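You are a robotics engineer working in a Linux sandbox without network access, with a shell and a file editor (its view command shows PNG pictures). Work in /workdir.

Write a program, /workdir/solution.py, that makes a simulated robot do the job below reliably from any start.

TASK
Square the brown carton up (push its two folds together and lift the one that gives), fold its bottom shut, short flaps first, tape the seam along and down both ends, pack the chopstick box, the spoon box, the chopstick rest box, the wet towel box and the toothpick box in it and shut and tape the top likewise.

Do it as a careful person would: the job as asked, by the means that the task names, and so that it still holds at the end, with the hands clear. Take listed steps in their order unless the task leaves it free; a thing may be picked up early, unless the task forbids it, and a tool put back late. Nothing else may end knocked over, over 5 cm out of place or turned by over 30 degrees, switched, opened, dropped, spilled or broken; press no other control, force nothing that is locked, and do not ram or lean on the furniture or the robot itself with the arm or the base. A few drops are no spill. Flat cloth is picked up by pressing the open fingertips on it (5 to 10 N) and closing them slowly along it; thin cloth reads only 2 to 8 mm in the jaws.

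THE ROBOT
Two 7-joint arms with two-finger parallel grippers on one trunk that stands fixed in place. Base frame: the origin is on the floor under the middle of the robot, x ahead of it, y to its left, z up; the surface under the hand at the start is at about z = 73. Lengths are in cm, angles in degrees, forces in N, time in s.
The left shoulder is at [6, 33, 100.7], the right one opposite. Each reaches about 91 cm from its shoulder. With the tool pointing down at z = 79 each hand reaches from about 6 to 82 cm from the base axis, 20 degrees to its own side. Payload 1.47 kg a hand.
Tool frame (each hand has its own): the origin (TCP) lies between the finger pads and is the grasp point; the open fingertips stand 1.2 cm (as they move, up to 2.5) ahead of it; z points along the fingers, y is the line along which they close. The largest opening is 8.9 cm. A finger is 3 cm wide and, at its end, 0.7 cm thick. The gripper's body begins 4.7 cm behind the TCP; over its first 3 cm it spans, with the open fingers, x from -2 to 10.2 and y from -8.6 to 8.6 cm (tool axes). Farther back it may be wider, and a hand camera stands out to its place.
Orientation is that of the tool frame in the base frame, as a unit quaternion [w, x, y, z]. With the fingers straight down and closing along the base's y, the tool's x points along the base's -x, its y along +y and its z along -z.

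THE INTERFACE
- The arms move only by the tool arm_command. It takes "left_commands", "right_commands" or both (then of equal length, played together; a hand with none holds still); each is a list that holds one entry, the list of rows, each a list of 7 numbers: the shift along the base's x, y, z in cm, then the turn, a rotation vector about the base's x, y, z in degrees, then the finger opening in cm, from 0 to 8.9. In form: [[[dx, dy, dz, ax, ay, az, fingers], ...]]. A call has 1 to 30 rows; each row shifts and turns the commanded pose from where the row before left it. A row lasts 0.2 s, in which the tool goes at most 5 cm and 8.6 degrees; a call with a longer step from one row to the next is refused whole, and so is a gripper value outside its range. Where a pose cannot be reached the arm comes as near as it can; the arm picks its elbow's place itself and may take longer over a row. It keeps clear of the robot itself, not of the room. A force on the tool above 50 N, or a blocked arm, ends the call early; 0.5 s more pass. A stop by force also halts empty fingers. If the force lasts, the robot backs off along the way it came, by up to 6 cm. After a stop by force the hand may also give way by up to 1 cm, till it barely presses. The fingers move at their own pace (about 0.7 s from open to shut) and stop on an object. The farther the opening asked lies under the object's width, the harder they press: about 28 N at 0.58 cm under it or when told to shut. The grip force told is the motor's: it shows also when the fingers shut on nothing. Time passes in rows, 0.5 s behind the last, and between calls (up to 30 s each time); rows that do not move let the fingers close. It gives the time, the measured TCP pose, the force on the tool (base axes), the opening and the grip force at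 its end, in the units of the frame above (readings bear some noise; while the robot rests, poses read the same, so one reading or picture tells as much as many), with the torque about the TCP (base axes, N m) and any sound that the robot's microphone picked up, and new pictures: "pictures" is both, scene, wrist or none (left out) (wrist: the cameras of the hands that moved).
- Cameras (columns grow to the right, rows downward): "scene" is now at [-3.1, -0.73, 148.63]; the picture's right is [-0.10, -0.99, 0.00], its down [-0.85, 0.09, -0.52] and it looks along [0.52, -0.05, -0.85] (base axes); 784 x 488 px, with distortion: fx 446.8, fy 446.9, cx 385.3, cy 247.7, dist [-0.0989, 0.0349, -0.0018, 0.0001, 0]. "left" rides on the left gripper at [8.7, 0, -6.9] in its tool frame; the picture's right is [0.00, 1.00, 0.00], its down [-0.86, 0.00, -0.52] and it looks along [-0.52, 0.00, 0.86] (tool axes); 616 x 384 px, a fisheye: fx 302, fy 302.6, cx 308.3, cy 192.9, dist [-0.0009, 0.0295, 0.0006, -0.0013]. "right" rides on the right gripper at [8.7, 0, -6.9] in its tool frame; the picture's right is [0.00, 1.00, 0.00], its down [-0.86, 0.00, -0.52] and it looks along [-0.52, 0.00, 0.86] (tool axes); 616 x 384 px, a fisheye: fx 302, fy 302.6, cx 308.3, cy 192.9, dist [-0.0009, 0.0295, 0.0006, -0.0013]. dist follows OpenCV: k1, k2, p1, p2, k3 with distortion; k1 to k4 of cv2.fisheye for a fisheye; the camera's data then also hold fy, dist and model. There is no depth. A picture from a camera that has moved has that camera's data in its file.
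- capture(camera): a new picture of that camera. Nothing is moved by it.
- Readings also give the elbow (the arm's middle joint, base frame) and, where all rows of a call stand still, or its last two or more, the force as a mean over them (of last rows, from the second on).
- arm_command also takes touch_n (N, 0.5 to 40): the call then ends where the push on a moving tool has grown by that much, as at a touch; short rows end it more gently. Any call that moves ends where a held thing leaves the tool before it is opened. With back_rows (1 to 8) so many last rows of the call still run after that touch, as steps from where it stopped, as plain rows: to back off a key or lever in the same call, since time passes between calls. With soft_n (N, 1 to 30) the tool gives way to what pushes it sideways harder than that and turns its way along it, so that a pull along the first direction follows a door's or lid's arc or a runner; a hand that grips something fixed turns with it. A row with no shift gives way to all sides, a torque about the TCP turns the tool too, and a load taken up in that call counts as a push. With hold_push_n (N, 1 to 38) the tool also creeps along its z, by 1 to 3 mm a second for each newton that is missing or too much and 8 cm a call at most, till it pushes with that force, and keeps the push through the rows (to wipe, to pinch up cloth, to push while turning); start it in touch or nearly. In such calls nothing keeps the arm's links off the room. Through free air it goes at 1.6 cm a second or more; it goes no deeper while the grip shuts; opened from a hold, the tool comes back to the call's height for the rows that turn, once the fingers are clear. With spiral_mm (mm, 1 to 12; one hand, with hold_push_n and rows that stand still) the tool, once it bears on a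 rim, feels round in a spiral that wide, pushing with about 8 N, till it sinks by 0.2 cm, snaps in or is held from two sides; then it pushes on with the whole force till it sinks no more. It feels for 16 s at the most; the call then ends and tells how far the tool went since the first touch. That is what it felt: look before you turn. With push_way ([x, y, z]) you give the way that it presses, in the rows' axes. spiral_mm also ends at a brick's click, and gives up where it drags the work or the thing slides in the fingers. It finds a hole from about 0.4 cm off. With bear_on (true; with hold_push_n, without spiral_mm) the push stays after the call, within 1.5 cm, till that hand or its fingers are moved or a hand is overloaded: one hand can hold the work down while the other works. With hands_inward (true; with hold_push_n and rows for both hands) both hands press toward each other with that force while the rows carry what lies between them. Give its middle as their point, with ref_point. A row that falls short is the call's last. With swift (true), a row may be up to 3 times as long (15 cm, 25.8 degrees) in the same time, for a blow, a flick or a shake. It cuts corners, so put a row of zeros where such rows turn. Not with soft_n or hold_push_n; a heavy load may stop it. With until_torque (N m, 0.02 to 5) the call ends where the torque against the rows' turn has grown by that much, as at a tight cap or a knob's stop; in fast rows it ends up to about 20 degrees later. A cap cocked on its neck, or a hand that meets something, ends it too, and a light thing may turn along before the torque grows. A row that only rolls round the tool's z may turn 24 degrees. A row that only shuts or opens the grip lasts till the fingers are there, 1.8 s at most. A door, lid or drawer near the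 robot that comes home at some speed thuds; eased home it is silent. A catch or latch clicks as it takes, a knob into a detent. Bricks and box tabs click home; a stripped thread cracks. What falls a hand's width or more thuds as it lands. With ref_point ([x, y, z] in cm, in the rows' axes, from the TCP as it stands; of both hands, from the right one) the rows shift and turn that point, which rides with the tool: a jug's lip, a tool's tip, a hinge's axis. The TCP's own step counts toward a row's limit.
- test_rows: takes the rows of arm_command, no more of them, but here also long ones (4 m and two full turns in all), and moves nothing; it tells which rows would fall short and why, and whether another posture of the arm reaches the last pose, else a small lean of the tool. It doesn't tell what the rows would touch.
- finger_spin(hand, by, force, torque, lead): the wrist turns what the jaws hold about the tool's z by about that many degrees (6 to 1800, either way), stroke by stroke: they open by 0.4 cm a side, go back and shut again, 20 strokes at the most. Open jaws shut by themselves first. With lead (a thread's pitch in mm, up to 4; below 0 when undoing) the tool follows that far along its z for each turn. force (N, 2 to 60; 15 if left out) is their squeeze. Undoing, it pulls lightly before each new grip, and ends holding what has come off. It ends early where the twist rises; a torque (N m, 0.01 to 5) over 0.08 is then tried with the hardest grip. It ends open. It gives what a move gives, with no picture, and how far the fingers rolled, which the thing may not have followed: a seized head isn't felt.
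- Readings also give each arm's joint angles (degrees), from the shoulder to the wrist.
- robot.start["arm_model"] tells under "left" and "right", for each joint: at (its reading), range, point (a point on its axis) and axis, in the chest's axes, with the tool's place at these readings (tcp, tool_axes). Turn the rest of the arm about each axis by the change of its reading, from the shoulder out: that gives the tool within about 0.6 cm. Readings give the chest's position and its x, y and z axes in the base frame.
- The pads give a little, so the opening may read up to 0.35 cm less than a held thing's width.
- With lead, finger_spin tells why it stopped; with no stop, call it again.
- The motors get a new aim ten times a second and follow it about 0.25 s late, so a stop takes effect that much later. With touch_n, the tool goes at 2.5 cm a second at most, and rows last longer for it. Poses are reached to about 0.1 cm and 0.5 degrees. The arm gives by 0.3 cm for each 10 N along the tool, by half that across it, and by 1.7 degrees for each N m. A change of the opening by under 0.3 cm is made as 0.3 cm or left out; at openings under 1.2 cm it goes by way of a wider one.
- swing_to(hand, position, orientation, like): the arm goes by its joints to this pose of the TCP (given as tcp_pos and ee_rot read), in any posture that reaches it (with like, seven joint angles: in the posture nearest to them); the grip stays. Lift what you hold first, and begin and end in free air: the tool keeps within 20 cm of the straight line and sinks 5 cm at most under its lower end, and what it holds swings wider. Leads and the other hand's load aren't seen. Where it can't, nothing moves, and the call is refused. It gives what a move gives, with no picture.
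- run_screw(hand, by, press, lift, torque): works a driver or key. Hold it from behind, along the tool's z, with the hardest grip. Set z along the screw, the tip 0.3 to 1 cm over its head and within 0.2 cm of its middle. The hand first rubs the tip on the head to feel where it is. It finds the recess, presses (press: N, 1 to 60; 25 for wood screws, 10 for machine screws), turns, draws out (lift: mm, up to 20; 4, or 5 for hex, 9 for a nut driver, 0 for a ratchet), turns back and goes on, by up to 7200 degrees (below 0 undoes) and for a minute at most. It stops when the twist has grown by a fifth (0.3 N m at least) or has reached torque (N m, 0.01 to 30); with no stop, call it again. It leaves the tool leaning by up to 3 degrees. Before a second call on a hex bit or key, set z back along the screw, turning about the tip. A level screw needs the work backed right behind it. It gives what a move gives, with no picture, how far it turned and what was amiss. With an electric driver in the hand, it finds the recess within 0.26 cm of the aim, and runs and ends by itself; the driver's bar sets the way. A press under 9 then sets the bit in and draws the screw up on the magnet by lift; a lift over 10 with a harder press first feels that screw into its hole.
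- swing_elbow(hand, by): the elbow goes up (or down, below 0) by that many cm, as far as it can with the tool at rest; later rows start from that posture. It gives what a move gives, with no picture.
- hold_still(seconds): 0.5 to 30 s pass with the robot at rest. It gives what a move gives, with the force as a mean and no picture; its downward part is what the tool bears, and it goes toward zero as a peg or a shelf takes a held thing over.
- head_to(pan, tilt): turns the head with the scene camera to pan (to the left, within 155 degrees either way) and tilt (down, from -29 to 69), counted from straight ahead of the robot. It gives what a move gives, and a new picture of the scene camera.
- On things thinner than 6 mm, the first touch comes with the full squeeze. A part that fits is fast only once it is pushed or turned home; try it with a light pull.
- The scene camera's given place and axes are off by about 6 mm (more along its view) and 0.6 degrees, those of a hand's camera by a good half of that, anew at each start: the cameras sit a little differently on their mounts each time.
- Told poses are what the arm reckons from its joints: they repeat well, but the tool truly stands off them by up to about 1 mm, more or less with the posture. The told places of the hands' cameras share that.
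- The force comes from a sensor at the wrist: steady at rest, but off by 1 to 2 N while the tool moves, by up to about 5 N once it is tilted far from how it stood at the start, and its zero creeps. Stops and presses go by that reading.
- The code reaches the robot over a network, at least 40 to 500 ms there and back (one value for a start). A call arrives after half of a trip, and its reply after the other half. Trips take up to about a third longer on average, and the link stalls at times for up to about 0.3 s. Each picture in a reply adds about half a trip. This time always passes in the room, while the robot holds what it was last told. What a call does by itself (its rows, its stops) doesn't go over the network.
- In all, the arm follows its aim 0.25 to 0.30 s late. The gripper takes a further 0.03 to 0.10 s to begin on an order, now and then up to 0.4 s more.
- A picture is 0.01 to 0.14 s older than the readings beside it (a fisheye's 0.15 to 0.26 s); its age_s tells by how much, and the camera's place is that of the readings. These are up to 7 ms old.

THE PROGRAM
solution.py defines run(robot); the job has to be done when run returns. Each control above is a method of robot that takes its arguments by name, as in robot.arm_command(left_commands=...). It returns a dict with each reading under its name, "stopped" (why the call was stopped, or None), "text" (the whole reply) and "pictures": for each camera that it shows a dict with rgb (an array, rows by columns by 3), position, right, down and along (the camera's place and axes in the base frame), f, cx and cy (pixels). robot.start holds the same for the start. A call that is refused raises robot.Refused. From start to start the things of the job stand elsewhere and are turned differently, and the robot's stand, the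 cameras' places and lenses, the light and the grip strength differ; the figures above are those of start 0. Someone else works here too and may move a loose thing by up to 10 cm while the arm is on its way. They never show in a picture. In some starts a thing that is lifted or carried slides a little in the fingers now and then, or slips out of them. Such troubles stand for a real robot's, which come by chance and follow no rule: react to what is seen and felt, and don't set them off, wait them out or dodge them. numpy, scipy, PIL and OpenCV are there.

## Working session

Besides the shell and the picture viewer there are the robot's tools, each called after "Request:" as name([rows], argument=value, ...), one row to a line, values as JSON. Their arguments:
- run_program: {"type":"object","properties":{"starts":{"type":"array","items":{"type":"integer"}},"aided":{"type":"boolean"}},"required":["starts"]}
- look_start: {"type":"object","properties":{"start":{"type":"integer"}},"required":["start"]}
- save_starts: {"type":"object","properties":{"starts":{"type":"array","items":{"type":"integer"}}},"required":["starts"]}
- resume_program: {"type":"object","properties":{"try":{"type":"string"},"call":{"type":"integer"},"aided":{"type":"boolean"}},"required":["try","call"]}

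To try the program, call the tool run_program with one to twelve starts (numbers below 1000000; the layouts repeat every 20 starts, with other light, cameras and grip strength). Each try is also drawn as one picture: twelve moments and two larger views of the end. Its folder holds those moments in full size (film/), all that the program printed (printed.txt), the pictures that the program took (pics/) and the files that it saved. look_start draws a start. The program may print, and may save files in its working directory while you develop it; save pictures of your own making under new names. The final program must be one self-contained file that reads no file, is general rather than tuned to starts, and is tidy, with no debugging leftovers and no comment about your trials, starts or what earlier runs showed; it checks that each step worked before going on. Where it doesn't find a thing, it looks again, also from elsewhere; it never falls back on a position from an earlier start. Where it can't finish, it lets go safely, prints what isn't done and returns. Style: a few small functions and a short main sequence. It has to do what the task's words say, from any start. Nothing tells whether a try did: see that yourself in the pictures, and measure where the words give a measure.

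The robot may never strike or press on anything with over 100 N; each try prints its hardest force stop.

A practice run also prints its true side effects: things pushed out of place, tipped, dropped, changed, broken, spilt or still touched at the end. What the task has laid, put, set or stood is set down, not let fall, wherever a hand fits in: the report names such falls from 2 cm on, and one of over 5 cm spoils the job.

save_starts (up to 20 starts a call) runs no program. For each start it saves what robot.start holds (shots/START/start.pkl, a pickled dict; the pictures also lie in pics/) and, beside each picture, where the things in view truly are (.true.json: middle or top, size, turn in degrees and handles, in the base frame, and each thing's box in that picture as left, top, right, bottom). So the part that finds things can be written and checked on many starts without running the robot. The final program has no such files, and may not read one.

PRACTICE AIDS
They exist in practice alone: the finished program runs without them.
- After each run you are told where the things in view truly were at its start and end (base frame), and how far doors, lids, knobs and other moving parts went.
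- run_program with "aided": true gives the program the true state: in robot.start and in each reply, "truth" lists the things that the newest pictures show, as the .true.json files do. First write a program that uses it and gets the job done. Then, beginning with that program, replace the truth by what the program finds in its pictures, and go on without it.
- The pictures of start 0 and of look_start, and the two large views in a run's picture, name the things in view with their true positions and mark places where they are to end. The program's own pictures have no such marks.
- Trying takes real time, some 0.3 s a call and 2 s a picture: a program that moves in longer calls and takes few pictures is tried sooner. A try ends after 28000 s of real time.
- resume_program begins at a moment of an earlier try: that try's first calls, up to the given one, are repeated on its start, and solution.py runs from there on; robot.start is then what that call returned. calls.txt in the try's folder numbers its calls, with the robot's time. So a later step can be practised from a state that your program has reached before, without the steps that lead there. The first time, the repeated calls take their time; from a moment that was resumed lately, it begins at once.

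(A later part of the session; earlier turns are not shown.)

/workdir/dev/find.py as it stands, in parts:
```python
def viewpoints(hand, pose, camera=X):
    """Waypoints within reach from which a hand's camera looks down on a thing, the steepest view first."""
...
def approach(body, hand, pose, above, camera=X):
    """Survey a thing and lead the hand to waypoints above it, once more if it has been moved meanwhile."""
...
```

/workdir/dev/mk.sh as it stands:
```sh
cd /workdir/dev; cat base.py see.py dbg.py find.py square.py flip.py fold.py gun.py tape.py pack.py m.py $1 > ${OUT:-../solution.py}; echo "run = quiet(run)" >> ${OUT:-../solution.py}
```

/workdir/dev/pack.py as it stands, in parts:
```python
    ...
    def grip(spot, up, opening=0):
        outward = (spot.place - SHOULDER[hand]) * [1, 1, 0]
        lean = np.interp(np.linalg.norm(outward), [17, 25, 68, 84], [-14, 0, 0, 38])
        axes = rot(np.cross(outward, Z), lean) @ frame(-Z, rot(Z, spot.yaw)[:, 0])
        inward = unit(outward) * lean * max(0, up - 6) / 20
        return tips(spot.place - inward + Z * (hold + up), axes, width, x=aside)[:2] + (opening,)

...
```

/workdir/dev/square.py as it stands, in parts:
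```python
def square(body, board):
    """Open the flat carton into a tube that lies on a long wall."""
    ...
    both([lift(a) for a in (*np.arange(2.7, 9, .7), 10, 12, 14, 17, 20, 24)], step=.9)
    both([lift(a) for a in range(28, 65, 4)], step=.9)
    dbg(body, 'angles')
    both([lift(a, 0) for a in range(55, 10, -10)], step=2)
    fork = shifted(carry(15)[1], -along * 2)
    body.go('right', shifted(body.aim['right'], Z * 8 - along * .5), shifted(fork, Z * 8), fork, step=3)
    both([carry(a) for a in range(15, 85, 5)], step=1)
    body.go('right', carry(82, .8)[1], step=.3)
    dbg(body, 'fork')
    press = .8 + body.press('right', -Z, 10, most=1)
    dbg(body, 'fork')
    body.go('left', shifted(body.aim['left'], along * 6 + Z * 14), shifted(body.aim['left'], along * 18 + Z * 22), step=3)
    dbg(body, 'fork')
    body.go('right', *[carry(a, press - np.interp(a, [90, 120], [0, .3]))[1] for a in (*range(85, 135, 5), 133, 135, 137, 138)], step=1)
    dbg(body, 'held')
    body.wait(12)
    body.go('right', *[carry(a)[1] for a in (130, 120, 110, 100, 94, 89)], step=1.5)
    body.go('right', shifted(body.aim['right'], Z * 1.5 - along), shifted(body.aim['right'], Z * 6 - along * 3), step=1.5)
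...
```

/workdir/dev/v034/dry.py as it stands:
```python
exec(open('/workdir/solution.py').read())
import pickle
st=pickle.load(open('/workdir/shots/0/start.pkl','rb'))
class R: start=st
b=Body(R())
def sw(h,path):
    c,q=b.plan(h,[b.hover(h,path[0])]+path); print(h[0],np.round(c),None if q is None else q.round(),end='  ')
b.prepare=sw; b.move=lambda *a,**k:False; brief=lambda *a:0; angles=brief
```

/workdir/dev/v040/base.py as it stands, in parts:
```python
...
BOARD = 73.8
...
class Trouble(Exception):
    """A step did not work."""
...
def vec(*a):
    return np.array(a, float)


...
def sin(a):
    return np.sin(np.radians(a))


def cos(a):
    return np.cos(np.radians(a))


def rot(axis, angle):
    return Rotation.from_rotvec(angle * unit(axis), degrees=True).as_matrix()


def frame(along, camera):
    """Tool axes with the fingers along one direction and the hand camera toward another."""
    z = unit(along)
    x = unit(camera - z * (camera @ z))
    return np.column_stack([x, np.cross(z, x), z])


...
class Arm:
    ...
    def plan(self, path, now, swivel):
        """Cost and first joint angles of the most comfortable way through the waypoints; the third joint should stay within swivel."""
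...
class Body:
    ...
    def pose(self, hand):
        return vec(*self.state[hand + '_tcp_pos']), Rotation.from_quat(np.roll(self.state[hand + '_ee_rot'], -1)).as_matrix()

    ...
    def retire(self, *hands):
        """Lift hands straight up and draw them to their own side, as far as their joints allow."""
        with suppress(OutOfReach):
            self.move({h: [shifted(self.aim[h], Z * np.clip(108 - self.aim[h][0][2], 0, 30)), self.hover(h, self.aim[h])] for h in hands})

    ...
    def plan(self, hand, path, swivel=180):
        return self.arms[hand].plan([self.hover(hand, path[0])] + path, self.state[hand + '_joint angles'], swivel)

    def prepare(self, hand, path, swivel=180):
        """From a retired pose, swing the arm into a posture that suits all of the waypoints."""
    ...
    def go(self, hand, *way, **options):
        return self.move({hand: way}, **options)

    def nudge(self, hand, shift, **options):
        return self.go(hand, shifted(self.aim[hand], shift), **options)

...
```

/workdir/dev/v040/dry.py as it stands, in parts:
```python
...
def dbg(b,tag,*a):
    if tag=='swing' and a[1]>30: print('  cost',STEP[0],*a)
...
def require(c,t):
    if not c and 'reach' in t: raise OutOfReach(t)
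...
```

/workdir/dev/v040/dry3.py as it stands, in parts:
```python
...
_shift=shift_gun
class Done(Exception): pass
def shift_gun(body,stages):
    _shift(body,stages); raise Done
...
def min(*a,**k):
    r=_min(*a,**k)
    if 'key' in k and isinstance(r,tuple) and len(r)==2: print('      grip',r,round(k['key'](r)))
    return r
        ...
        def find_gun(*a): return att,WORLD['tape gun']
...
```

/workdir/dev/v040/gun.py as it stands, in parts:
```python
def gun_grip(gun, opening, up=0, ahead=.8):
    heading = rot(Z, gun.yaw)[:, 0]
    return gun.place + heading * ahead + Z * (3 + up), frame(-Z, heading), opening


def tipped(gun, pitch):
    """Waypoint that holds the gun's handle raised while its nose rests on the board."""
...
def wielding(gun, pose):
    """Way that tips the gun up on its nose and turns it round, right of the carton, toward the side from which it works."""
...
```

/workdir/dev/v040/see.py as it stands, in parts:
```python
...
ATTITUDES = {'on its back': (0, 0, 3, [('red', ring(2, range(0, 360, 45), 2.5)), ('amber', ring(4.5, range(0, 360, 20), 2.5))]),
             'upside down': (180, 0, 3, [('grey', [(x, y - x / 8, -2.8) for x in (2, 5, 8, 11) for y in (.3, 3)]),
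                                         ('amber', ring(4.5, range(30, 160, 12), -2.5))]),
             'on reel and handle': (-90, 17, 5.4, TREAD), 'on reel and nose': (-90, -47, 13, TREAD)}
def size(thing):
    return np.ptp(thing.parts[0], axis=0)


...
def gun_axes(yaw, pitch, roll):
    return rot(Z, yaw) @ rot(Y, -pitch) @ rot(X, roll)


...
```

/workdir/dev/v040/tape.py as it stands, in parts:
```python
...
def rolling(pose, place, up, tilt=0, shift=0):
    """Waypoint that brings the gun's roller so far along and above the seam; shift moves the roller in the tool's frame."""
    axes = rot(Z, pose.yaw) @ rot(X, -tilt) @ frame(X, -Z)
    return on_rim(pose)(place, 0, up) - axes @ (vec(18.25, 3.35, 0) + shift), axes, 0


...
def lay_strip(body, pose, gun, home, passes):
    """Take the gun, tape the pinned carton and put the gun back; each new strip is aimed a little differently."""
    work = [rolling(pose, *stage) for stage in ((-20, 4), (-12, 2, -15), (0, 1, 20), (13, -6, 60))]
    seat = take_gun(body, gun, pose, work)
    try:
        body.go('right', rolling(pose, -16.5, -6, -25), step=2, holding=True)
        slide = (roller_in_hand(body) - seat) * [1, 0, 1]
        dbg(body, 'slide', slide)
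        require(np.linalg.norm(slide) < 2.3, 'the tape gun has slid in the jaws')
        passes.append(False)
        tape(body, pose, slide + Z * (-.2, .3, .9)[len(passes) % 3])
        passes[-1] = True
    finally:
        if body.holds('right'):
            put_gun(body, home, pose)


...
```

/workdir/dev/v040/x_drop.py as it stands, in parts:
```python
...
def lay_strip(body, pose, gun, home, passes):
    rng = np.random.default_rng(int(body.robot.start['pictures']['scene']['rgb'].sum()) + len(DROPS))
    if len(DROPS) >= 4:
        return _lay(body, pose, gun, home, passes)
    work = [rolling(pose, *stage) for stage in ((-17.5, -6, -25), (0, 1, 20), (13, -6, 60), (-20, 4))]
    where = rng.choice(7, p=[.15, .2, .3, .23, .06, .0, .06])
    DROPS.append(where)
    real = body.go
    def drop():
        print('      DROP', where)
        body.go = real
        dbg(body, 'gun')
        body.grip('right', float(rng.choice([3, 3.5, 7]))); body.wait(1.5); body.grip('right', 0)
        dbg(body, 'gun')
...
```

```bash
cd /workdir && python3 - <<'EOF'
p='/workdir/dev/square.py'; s=open(p).read()
s=s.replace("    dbg(body, 'fork')\n","")
open(p,'w').write(s)
p='/workdir/dev/gun.py'; s=open(p).read()
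s=s.replace("""    heading = rot(Z, gun.yaw)[:, 0]
    body.prepare('right', [viewpoints('right', gun, heading)[0], gun_grip(gun, 6), *wielding(gun, pose)[5::6], *work], swivel=60)
    gun = approach(body, 'right', gun, lambda gun: [gun_grip(gun, 6, up, -1.5) for up in (14, 11)], heading)
    require(not body.go('right', gun_grip(gun, 6, .6, -1.5), step=.6, touch_n=5), 'something is in the way of the handle')
""","""    heading, opening = rot(Z, gun.yaw)[:, 0], (6, 4)[body.failures % 2]
    body.prepare('right', [viewpoints('right', gun, heading)[0], gun_grip(gun, 6), *wielding(gun, pose)[5::6], *work], swivel=60)
    gun = approach(body, 'right', gun, lambda gun: [gun_grip(gun, opening, up, -1.5) for up in (14, 11)], heading)
    require(not body.go('right', gun_grip(gun, opening, .6, -1.5), step=.6, touch_n=5), 'something is in the way of the handle')
""")
a=s.index("def shift_gun")
s=s[:a]+'''def shift_gun(body, stages, descent):
    """Take the gun by its handle as it lies, lead it through stages (its place and axes) and lower it through more till it rests."""
    lying = stages[0][1]
    heading, pitch = lying[:, 0], np.degrees(np.arcsin(max(lying[2, 0], 0)))

    def way(camera, lean):
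        axes = rot(np.cross(heading, Z), pitch + camera * lean) @ frame(-Z, heading * camera)
        held = [(place - 4 * turn[:, 0], turn @ lying.T @ axes, 0) for place, turn in stages + descent]
        return [(held[0][0] - axes[:, 2] * back, axes, (7.5, 7.5, 5)[body.failures % 3]) for back in (13, 0)] + held[1:]

    grips = [(camera, lean) for camera in (1, -1) for lean in (0, 20, 38)]
    way = way(*min(grips, key=lambda grip: body.plan('right', way(*grip))[0] - 8 * grip[0] + grip[1] / 2))
    body.prepare('right', way)
    body.go('right', way[0])
    body.go('right', way[1], step=.6, touch_n=5)
    require(1.7 < body.grip('right', 0) < 3.9, 'the handle is not in the jaws')
    dbg(body, 'gun')
    body.go('right', *way[2:-len(descent)], step=1.5, turn=5, holding=True)
    dbg(body, 'gun')
    body.go('right', *way[-len(descent):], step=.4, touch_n=8)
    dbg(body, 'shifted', body.aim['right'][0][2] - way[-1][0][2])
    body.grip('right', 5.5)
    body.nudge('right', body.aim['right'][1][:, 2] * -7, step=1)
    body.retire('right')


def tidy_gun(body, board, home, pose):
    """See to it that the gun lies on its back in its own place, bringing it there first and then rolling it; return its pose."""
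    for _ in range(8):
        attitude, gun = find_gun(body, board, pose)
        roll, pitch, height, _ = ATTITUDES[attitude]
        astray = np.linalg.norm(gun.place - home.place) + abs(gun.yaw - home.yaw) / 8
        if roll == 0 and astray < 6:
            return gun
        if roll == 0 or astray > 12:
            yaw = home.yaw if abs(gun.yaw) < 110 else 30 * np.sign(gun.yaw)
            level = max(gun.place[2], BOARD + size(pose.thing)[2] * (gun.place[1] > pose.place[1] - 13))
            start, clear = [vec(*place[:2], level + 22) for place in (gun.place, pose.place - 32 * Y)]
            # The nose sags in the jaws, so the handle comes down on an arc round it.
            arc = [home.place + rot(Z, yaw) @ vec(22.5 * (1 - cos(sag)), 0, 22.5 * sin(sag) + height - 1) for sag in (58, 42, 28, 14, 0)]
            places, turns = [.85 * start + .15 * clear, clear, clear, *arc], [gun.yaw] * 2 + [yaw] * 6
            stages, last = [(place, gun_axes(turn, pitch, roll)) for place, turn in zip(places, turns)], 4
        elif roll == 180:
            stages, last = [(home.place + Z * up, gun_axes(0, -47, turn)) for up, turn in ((17.5, 180), (17.5, 275), (12, 275))], 2
        else:
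            stages, last = [(home.place + Z * (height * cos(tip) + up), rot(Z, pitch) @ rot(X, tip) @ gun_axes(0, pitch, roll))
                            for up, tip in ((1, 0), (3.5, 45), (1, 45))], 2
        shift_gun(body, [(gun.place + Z * height, gun_axes(gun.yaw, pitch, roll)), *stages[:last]], stages[last:])
    raise Trouble('the tape gun does not stay in its place')
'''
open(p,'w').write(s)
EOF
cat dev/dry3.py; sed -n 1,76p dev/dry.py | cut -c1-200 | head -80
```

```text
import sys; args=sys.argv[1:]; sys.argv=['x']
exec(open('/workdir/dev/dry.py').read().replace("if __name__=='__main__':","if 0:"))
_shift=shift_gun
class Done(Exception): pass
def shift_gun(body,stages):
    _shift(body,stages); raise Done
_min=min
def min(*a,**k):
    r=_min(*a,**k)
    if 'key' in k and isinstance(r,tuple) and len(r)==2: print('      grip',r,round(k['key'](r)))
    return r
for n in map(int,args):
    r=setup(n); body=Body(r); body.retire(*HANDS); board=WORLD['board']; home=WORLD['tape gun']
    place=np.clip(vec(53,0,BOARD),board.place-[7,6,0],board.place+[7.5,5,0]); pose=Pose(place,1.1*place[1],HALF_SHUT)
    print('layout',n,board.place,place)
    for att,off,yaw in [('on reel and handle',None,0),('on reel and nose',None,30),('on reel and nose',None,-30),('upside down',None,0),('upside down',None,30),
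        ('on its back',(8,-36,0),104),('on its back',(23,-26,0),130),('on reel and handle',(21,-27,0),164),('on reel and handle',(18,-30,0),-170),('on reel and nose',(5,-22,0),110),('on reel and nose',(0,-5,18.7),86),('upside down',(0,-18,0),80),('on its back',(15,-30,0),20)]:
        WORLD['att']=att; WORLD['tape gun']=Pose(home.place if off is None else place+off,yaw,GUN); STEP[0]=f'{att} {off} {yaw}'
        print('   ',STEP[0])
        def find_gun(*a): return att,WORLD['tape gun']
        try: attempt.__globals__['x']=tidy_gun(body,board,home,pose)
        except Done: pass
        except Trouble as t: print('  TROUBLE',t); body.retire(*HANDS)
import sys,pickle,os,time; sys.path.insert(0,'/workdir/dev')
from truth import truth_of
os.system('OUT=/tmp/sol_%d.py sh /workdir/dev/mk.sh'%os.getpid())
exec(open('/tmp/sol_%d.py'%os.getpid()).read())
VERB=os.environ.get('V')
class Fake:
    class Refused(Exception): pass
    def __init__(s,n):
        s.start=pickle.load(open(f'/workdir/shots/{n}/start.pkl','rb')); s.arms={h:Arm(s.start,h) for h in HANDS}
        s.q={h:np.array([s.start[h+'_joint angles']],float) for h in HANDS}; s.cmd={h:[x[0] for x in s.arms[h].forward(s.q[h])[:2]] for h in HANDS}; s.w={h:8.9 for h in HANDS}
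    def reply(s):
        r={'stopped':None,'heard':'rip','t':0}
        for h in HANDS:
            p,R=s.cmd[h]; r[h+'_tcp_pos']=p; r[h+'_ee_rot']=np.roll(Rotation.from_matrix(R).as_quat(),1); r[h+'_joint angles']=s.q[h][0]; r[h+'_width']=max(s.w[h],2.2); r[h+'_contact_force']=vec(0,15*
        return r
    def arm_command(s,**k):
        for h in HANDS:
            worst=None
            for row in k.get(h+'_commands',[[]])[0]:
                p,R=s.cmd[h]; s.cmd[h]=[p+row[:3],Rotation.from_rotvec(row[3:6],degrees=True).as_matrix()@R]; s.w[h]=row[6]
                q0=s.q[h]; q,ok=s.arms[h].inverse(s.cmd[h],q0,4)
                if not ok[0]: q,ok=s.arms[h].inverse(s.cmd[h],q,12)
                s.q[h]=q; t,T,P,_=s.arms[h].forward(q); e=np.linalg.norm(t[0]-s.cmd[h][0]); d=np.abs(q-q0).max(); a=s.arms[h]
                margin=np.minimum(q[0]-a.range[:,0],a.range[:,1]-q[0]).min()
                bad=(not ok[0])*100+e+(d>30)*d+(margin<4)*1+(P[0,3,2]<95)*1
                if VERB and VERB in STEP[0]: print('     ',h[0],s.cmd[h][0],q[0].round(),round(d))
                if bad>.9 and (worst is None or bad>worst[0]): worst=(bad,s.cmd[h][0],q[0].round(),round(e,1),round(d),round(margin),P[0,3,2].round())
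            if worst:
                f=sys._getframe(); names=[]
                while f and f.f_code.co_name!='attempt': names.append(f'{f.f_code.co_name}:{f.f_lineno}'); f=f.f_back
                print('  !',STEP[0],h,[n for n in names[1:] if not n.startswith(('move','go:'))][:2],*worst[1:])
        return s.reply()
    def swing_to(s,hand,like,**k):
        s.q[hand]=np.array([like]); s.cmd[hand]=[x[0] for x in s.arms[hand].forward(s.q[hand])[:2]]; return s.reply()
    def hold_still(s,seconds): return s.reply()
STEP=['start']; WORLD={}
def dbg(b,tag,*a):
    if tag=='swing' and a[1]>30: print('  cost',STEP[0],*a)
def AID(b,p,t=0): return p
def require(c,t):
    if not c and 'reach' in t: raise OutOfReach(t)
def spot_gun(pictures,middle,span): return .9,WORLD.get('att','on its back'),WORLD['tape gun']
def match(pic,around,*a,**k):
    th=around.thing
    if th.name=='carton': return around._replace(thing=th),.9
    p=WORLD[th.name]
    if 'box' in th.name: p=p._replace(yaw=around.yaw+(p.yaw-around.yaw+90)%180-90)
    return p,.9
def fit(pic,pose): return pose,.9
def roller_in_hand(b): return np.zeros(3)
Body.holds=lambda s,h: h=='right' and sys._getframe(1).f_code.co_name=='lay_strip'
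def moved(*a): return False
_taped=taped
def taped(*a):
    with np.errstate(all='ignore'): _taped(*a)
    return True
def showing(*a): return np.zeros(1)
def look(self,c):
    self.seen[c]=self.robot.start['pictures'][c]; return self.seen[c]
Body.look=look
def press(self,hand,way,force,stiffness=25,most=2,rest=0): self.nudge(hand,way*most/4); return most/4
Body.press=press
_att=attempt
def attempt(body,step,*args):
    STEP[0]=step.__name__+' '+(label(args[0]) if args and isinstance(args[0],Thing) else label(args[0].thing) if args else '')
    if os.environ.get('ONLY') and step.__name__ not in os.environ['ONLY'].split(',')+['look_round']: return
    try: return step(body,*args)
    except Trouble as t: print('  TROUBLE',STEP[0],t); body.retire(*HANDS)
def setup(n):
    r=Fake(n); b=Body(r); b.state['truth']=[dict(t,name=k) for k,t in truth_of(n).items()]
    WORLD['board']=true_pose(b,MAT); WORLD['tape gun']=true_pose(b,GUN) or Pose(WORLD['board'].place+vec(-4.3,-31.2,0),0,GUN)
    for x in BOXES: WORLD[x.name]=true_pose(b,x)
    return r
if __name__=='__main__':
  for n in map(int,sys.argv[1:]):
    t=time.time(); print('layout',n); r=setup(n); run(r); print('   %.0f s'%(time.time()-t))
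```

```bash
cd /workdir && python3 - <<'EOF'
p='/workdir/dev/gun.py'; s=open(p).read()
a=s.index("def tidy_gun")
s=s[:a]+'''def homeward(gun, attitude, home, pose):
    """Stages that carry the gun clear of the carton, and stages that lower it at home, on an arc round its sagging nose."""
    roll, pitch, height, _ = ATTITUDES[attitude]
    yaw = home.yaw if abs(gun.yaw) < 110 else 30 * np.sign(gun.yaw)
    level = max(gun.place[2], BOARD + size(pose.thing)[2] * (gun.place[1] > pose.place[1] - 13))
    start, clear = [vec(*place[:2], level + 22) for place in (gun.place, pose.place - 32 * Y)]
    arc = [home.place + rot(Z, yaw) @ vec(22.5 * (1 - cos(sag)), 0, 22.5 * sin(sag) + height - 1) for sag in (58, 42, 28, 14, 0)]
    stages = [(place, gun_axes(gun.yaw, pitch, roll)) for place in (.85 * start + .15 * clear, clear)]
    stages += [(place, gun_axes(yaw, pitch, roll)) for place in (clear, *arc)]
    return stages[:4], stages[4:]


def righting(attitude, home):
    """Stages that roll the gun a quarter turn nearer to lying on its back, and the stage that sets it down."""
    roll, pitch, height, _ = ATTITUDES[attitude]
    if roll == 180:
        stages = [(home.place + Z * up, gun_axes(0, -47, turn)) for up, turn in ((17.5, 180), (17.5, 275), (12, 275))]
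    else:
        stages = [(home.place + Z * (height * cos(tip) + up), rot(Z, pitch) @ rot(X, tip) @ gun_axes(0, pitch, roll))
                  for up, tip in ((1, 0), (3.5, 45), (1, 45))]
    return stages[:2], stages[2:]


def tidy_gun(body, board, home, pose):
    """See to it that the gun lies on its back in its own place, bringing it there first and then rolling it; return its pose."""
    for _ in range(8):
        attitude, gun = find_gun(body, board, pose)
        roll, pitch, height, _ = ATTITUDES[attitude]
        astray = np.linalg.norm(gun.place - home.place) + abs(gun.yaw - home.yaw) / 8
        if roll == 0 and astray < 6:
            return gun
        stages, descent = homeward(gun, attitude, home, pose) if roll == 0 or astray > 12 else righting(attitude, home)
        shift_gun(body, [(gun.place + Z * height, gun_axes(gun.yaw, pitch, roll)), *stages], descent)
    raise Trouble('the tape gun does not stay in its place')
'''
open(p,'w').write(s)
p='/workdir/dev/dry3.py'; s=open(p).read()
s=s.replace("def shift_gun(body,stages):\n    _shift(body,stages)","def shift_gun(body,*a):\n    _shift(body,*a)")
open(p,'w').write(s)
p='/workdir/dev/x_drop.py'; s=open(p).read()
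s=s.replace("((-17.5, -6, -25), (0, 1, 20), (13, -6, 60), (-20, 4))]","((-20, 4), (-12, 2, -15), (0, 1, 20), (13, -6, 60))]").replace("work[0]","wall").replace("    where = rng.choice","    wall = rolling(pose, -16.5, -6, -25)\n    where = rng.choice")
open(p,'w').write(s)
EOF
cd dev && timeout 500 python3 dry3.py 1 3 2>&1 | cut -c1-150 | grep -v -E '^ +grip' | head -60
```

```text
layout 1 [65.9  1.  73.8] [58.9  0.  73.8]
    on reel and handle None 0
    on reel and nose None 30
    on reel and nose None -30
    upside down None 0
    upside down None 30
    on its back (8, -36, 0) 104
    on its back (23, -26, 0) 130
Traceback (most recent call last):
  File "/workdir/dev/dry3.py", line 21, in <module>
    try: attempt.__globals__['x']=tidy_gun(body,board,home,pose)
                                  ~~~~~~~~^^^^^^^^^^^^^^^^^^^^^^
  File "<string>", line 902, in tidy_gun
  File "/workdir/dev/dry3.py", line 6, in shift_gun
    _shift(body,*a); raise Done
    ~~~~~~^^^^^^^^^
  File "<string>", line 855, in shift_gun
  File "/workdir/dev/dry3.py", line 10, in min
    if 'key' in k and isinstance(r,tuple) and len(r)==2: print('      grip',r,round(k['key'](r)))
                                                                              ~~~~~^^^^^^^^^^^^^
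OverflowError: cannot convert float infinity to integer
```

```bash
cd /workdir/dev && sed -i "s/round(k\['key'\](r)))/np.round(k['key'](r)))/" dry3.py && timeout 550 python3 dry3.py 1 3 2>&1 | cut -c1-150 | awk '/^ +grip/{printf " %s", $0; next} {printf "\n%s", $0}' | sed -E 's/ +/ /g' | head -60
```

```text
layout 1 [65.9 1. 73.8] [58.9 0. 73.8]
 on reel and handle None 0 grip (1, 0) 2.0
 on reel and nose None 30 grip (1, 0) 4.0
 on reel and nose None -30 grip (1, 0) 5.0
 upside down None 0 grip (1, 20) 17.0
 upside down None 30 grip (1, 20) 16.0
 on its back (8, -36, 0) 104 grip (1, 0) 5.0
 on its back (23, -26, 0) 130 grip (1, 0) inf
 cost on its back (23, -26, 0) 130 right inf None
 TROUBLE the right hand cannot reach its work
 on reel and handle (21, -27, 0) 164 grip (1, 0) inf
 cost on reel and handle (21, -27, 0) 164 right inf None
 TROUBLE the right hand cannot reach its work
 on reel and handle (18, -30, 0) -170 grip (1, 0) inf
 cost on reel and handle (18, -30, 0) -170 right inf None
 TROUBLE the right hand cannot reach its work
 on reel and nose (5, -22, 0) 110 grip (1, 0) 1.0
 on reel and nose (0, -5, 18.7) 86 grip (1, 20) 13.0
 upside down (0, -18, 0) 80 grip (1, 0) 2.0
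 on its back (15, -30, 0) 20 grip (1, 0) 0.0
layout 3 [49.6 -4.1 73.8] [53. 0. 73.8]
 on reel and handle None 0 grip (1, 0) 13.0
 on reel and nose None 30 grip (1, 0) 12.0
 on reel and nose None -30 grip (1, 0) 11.0
 upside down None 0 grip (1, 0) 5.0
 upside down None 30 grip (1, 0) 5.0
 on its back (8, -36, 0) 104 grip (1, 0) 5.0
 on its back (23, -26, 0) 130 grip (-1, 20) 33.0
 ! on its back (23, -26, 0) 130 right ['call:135', 'retire:172'] [ 28.9 -29.9 117.4] [ 41. -28. -17. 106. -11. 121. 173.] 0.0 9 2 129.0
 on reel and handle (21, -27, 0) 164 grip (-1, 20) 36.0
 on reel and handle (18, -30, 0) -170 grip (-1, 20) 40.0
 on reel and nose (5, -22, 0) 110 grip (1, 0) 2.0
 on reel and nose (0, -5, 18.7) 86 grip (1, 0) 3.0
 upside down (0, -18, 0) 80 grip (1, 0) 1.0
 on its back (15, -30, 0) 20 grip (1, 0) -1.0
```

View /workdir/runs/040_start44/film.png

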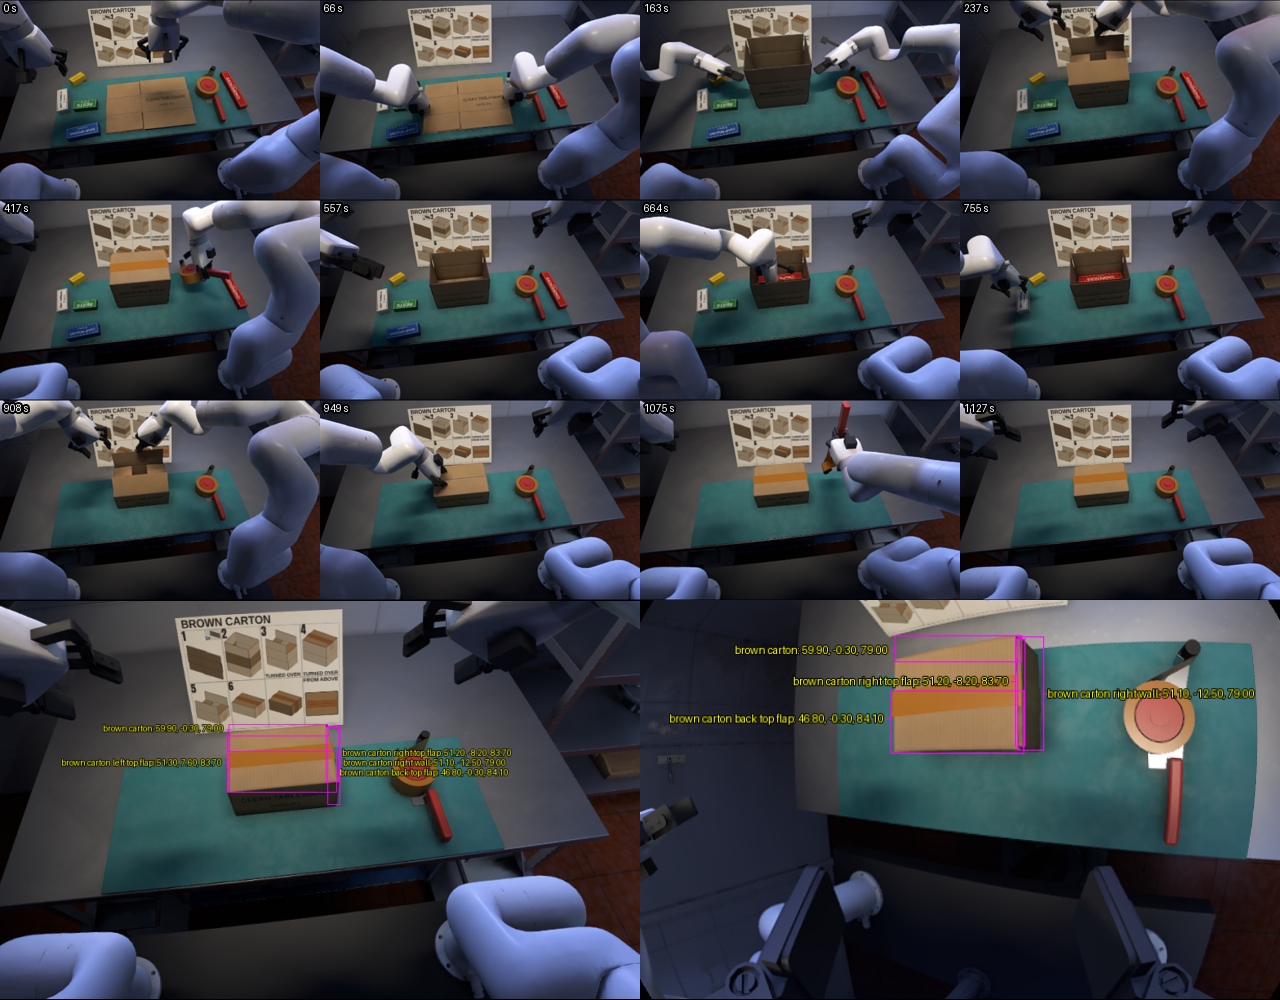

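```bash
cd /workdir && ls runs/040_start44 | grep -v look | tr '\n' ' '; ls runs/040_start44/film | tr '\n' ' '; sh dev/mk.sh; cd dev; timeout 400 python3 dry.py 3 2>&1 | cut -c1-150 | head -20
```

```text
calls.txt film film.png pics printed.txt solution.py spot002.pkl spot013.pkl spot019.pkl spot052.pkl spot058.pkl 00_0s.png 01_66s.png 02_163s.png 03_237s.png 04_417s.png 05_557s.png 06_664s.png 07_755s.png 08_908s.png 09_949s.png 10_1075s.png 11_1127s.png layout 3
The carton is packed and taped.
                                                                                                                                                      
   11 s
```

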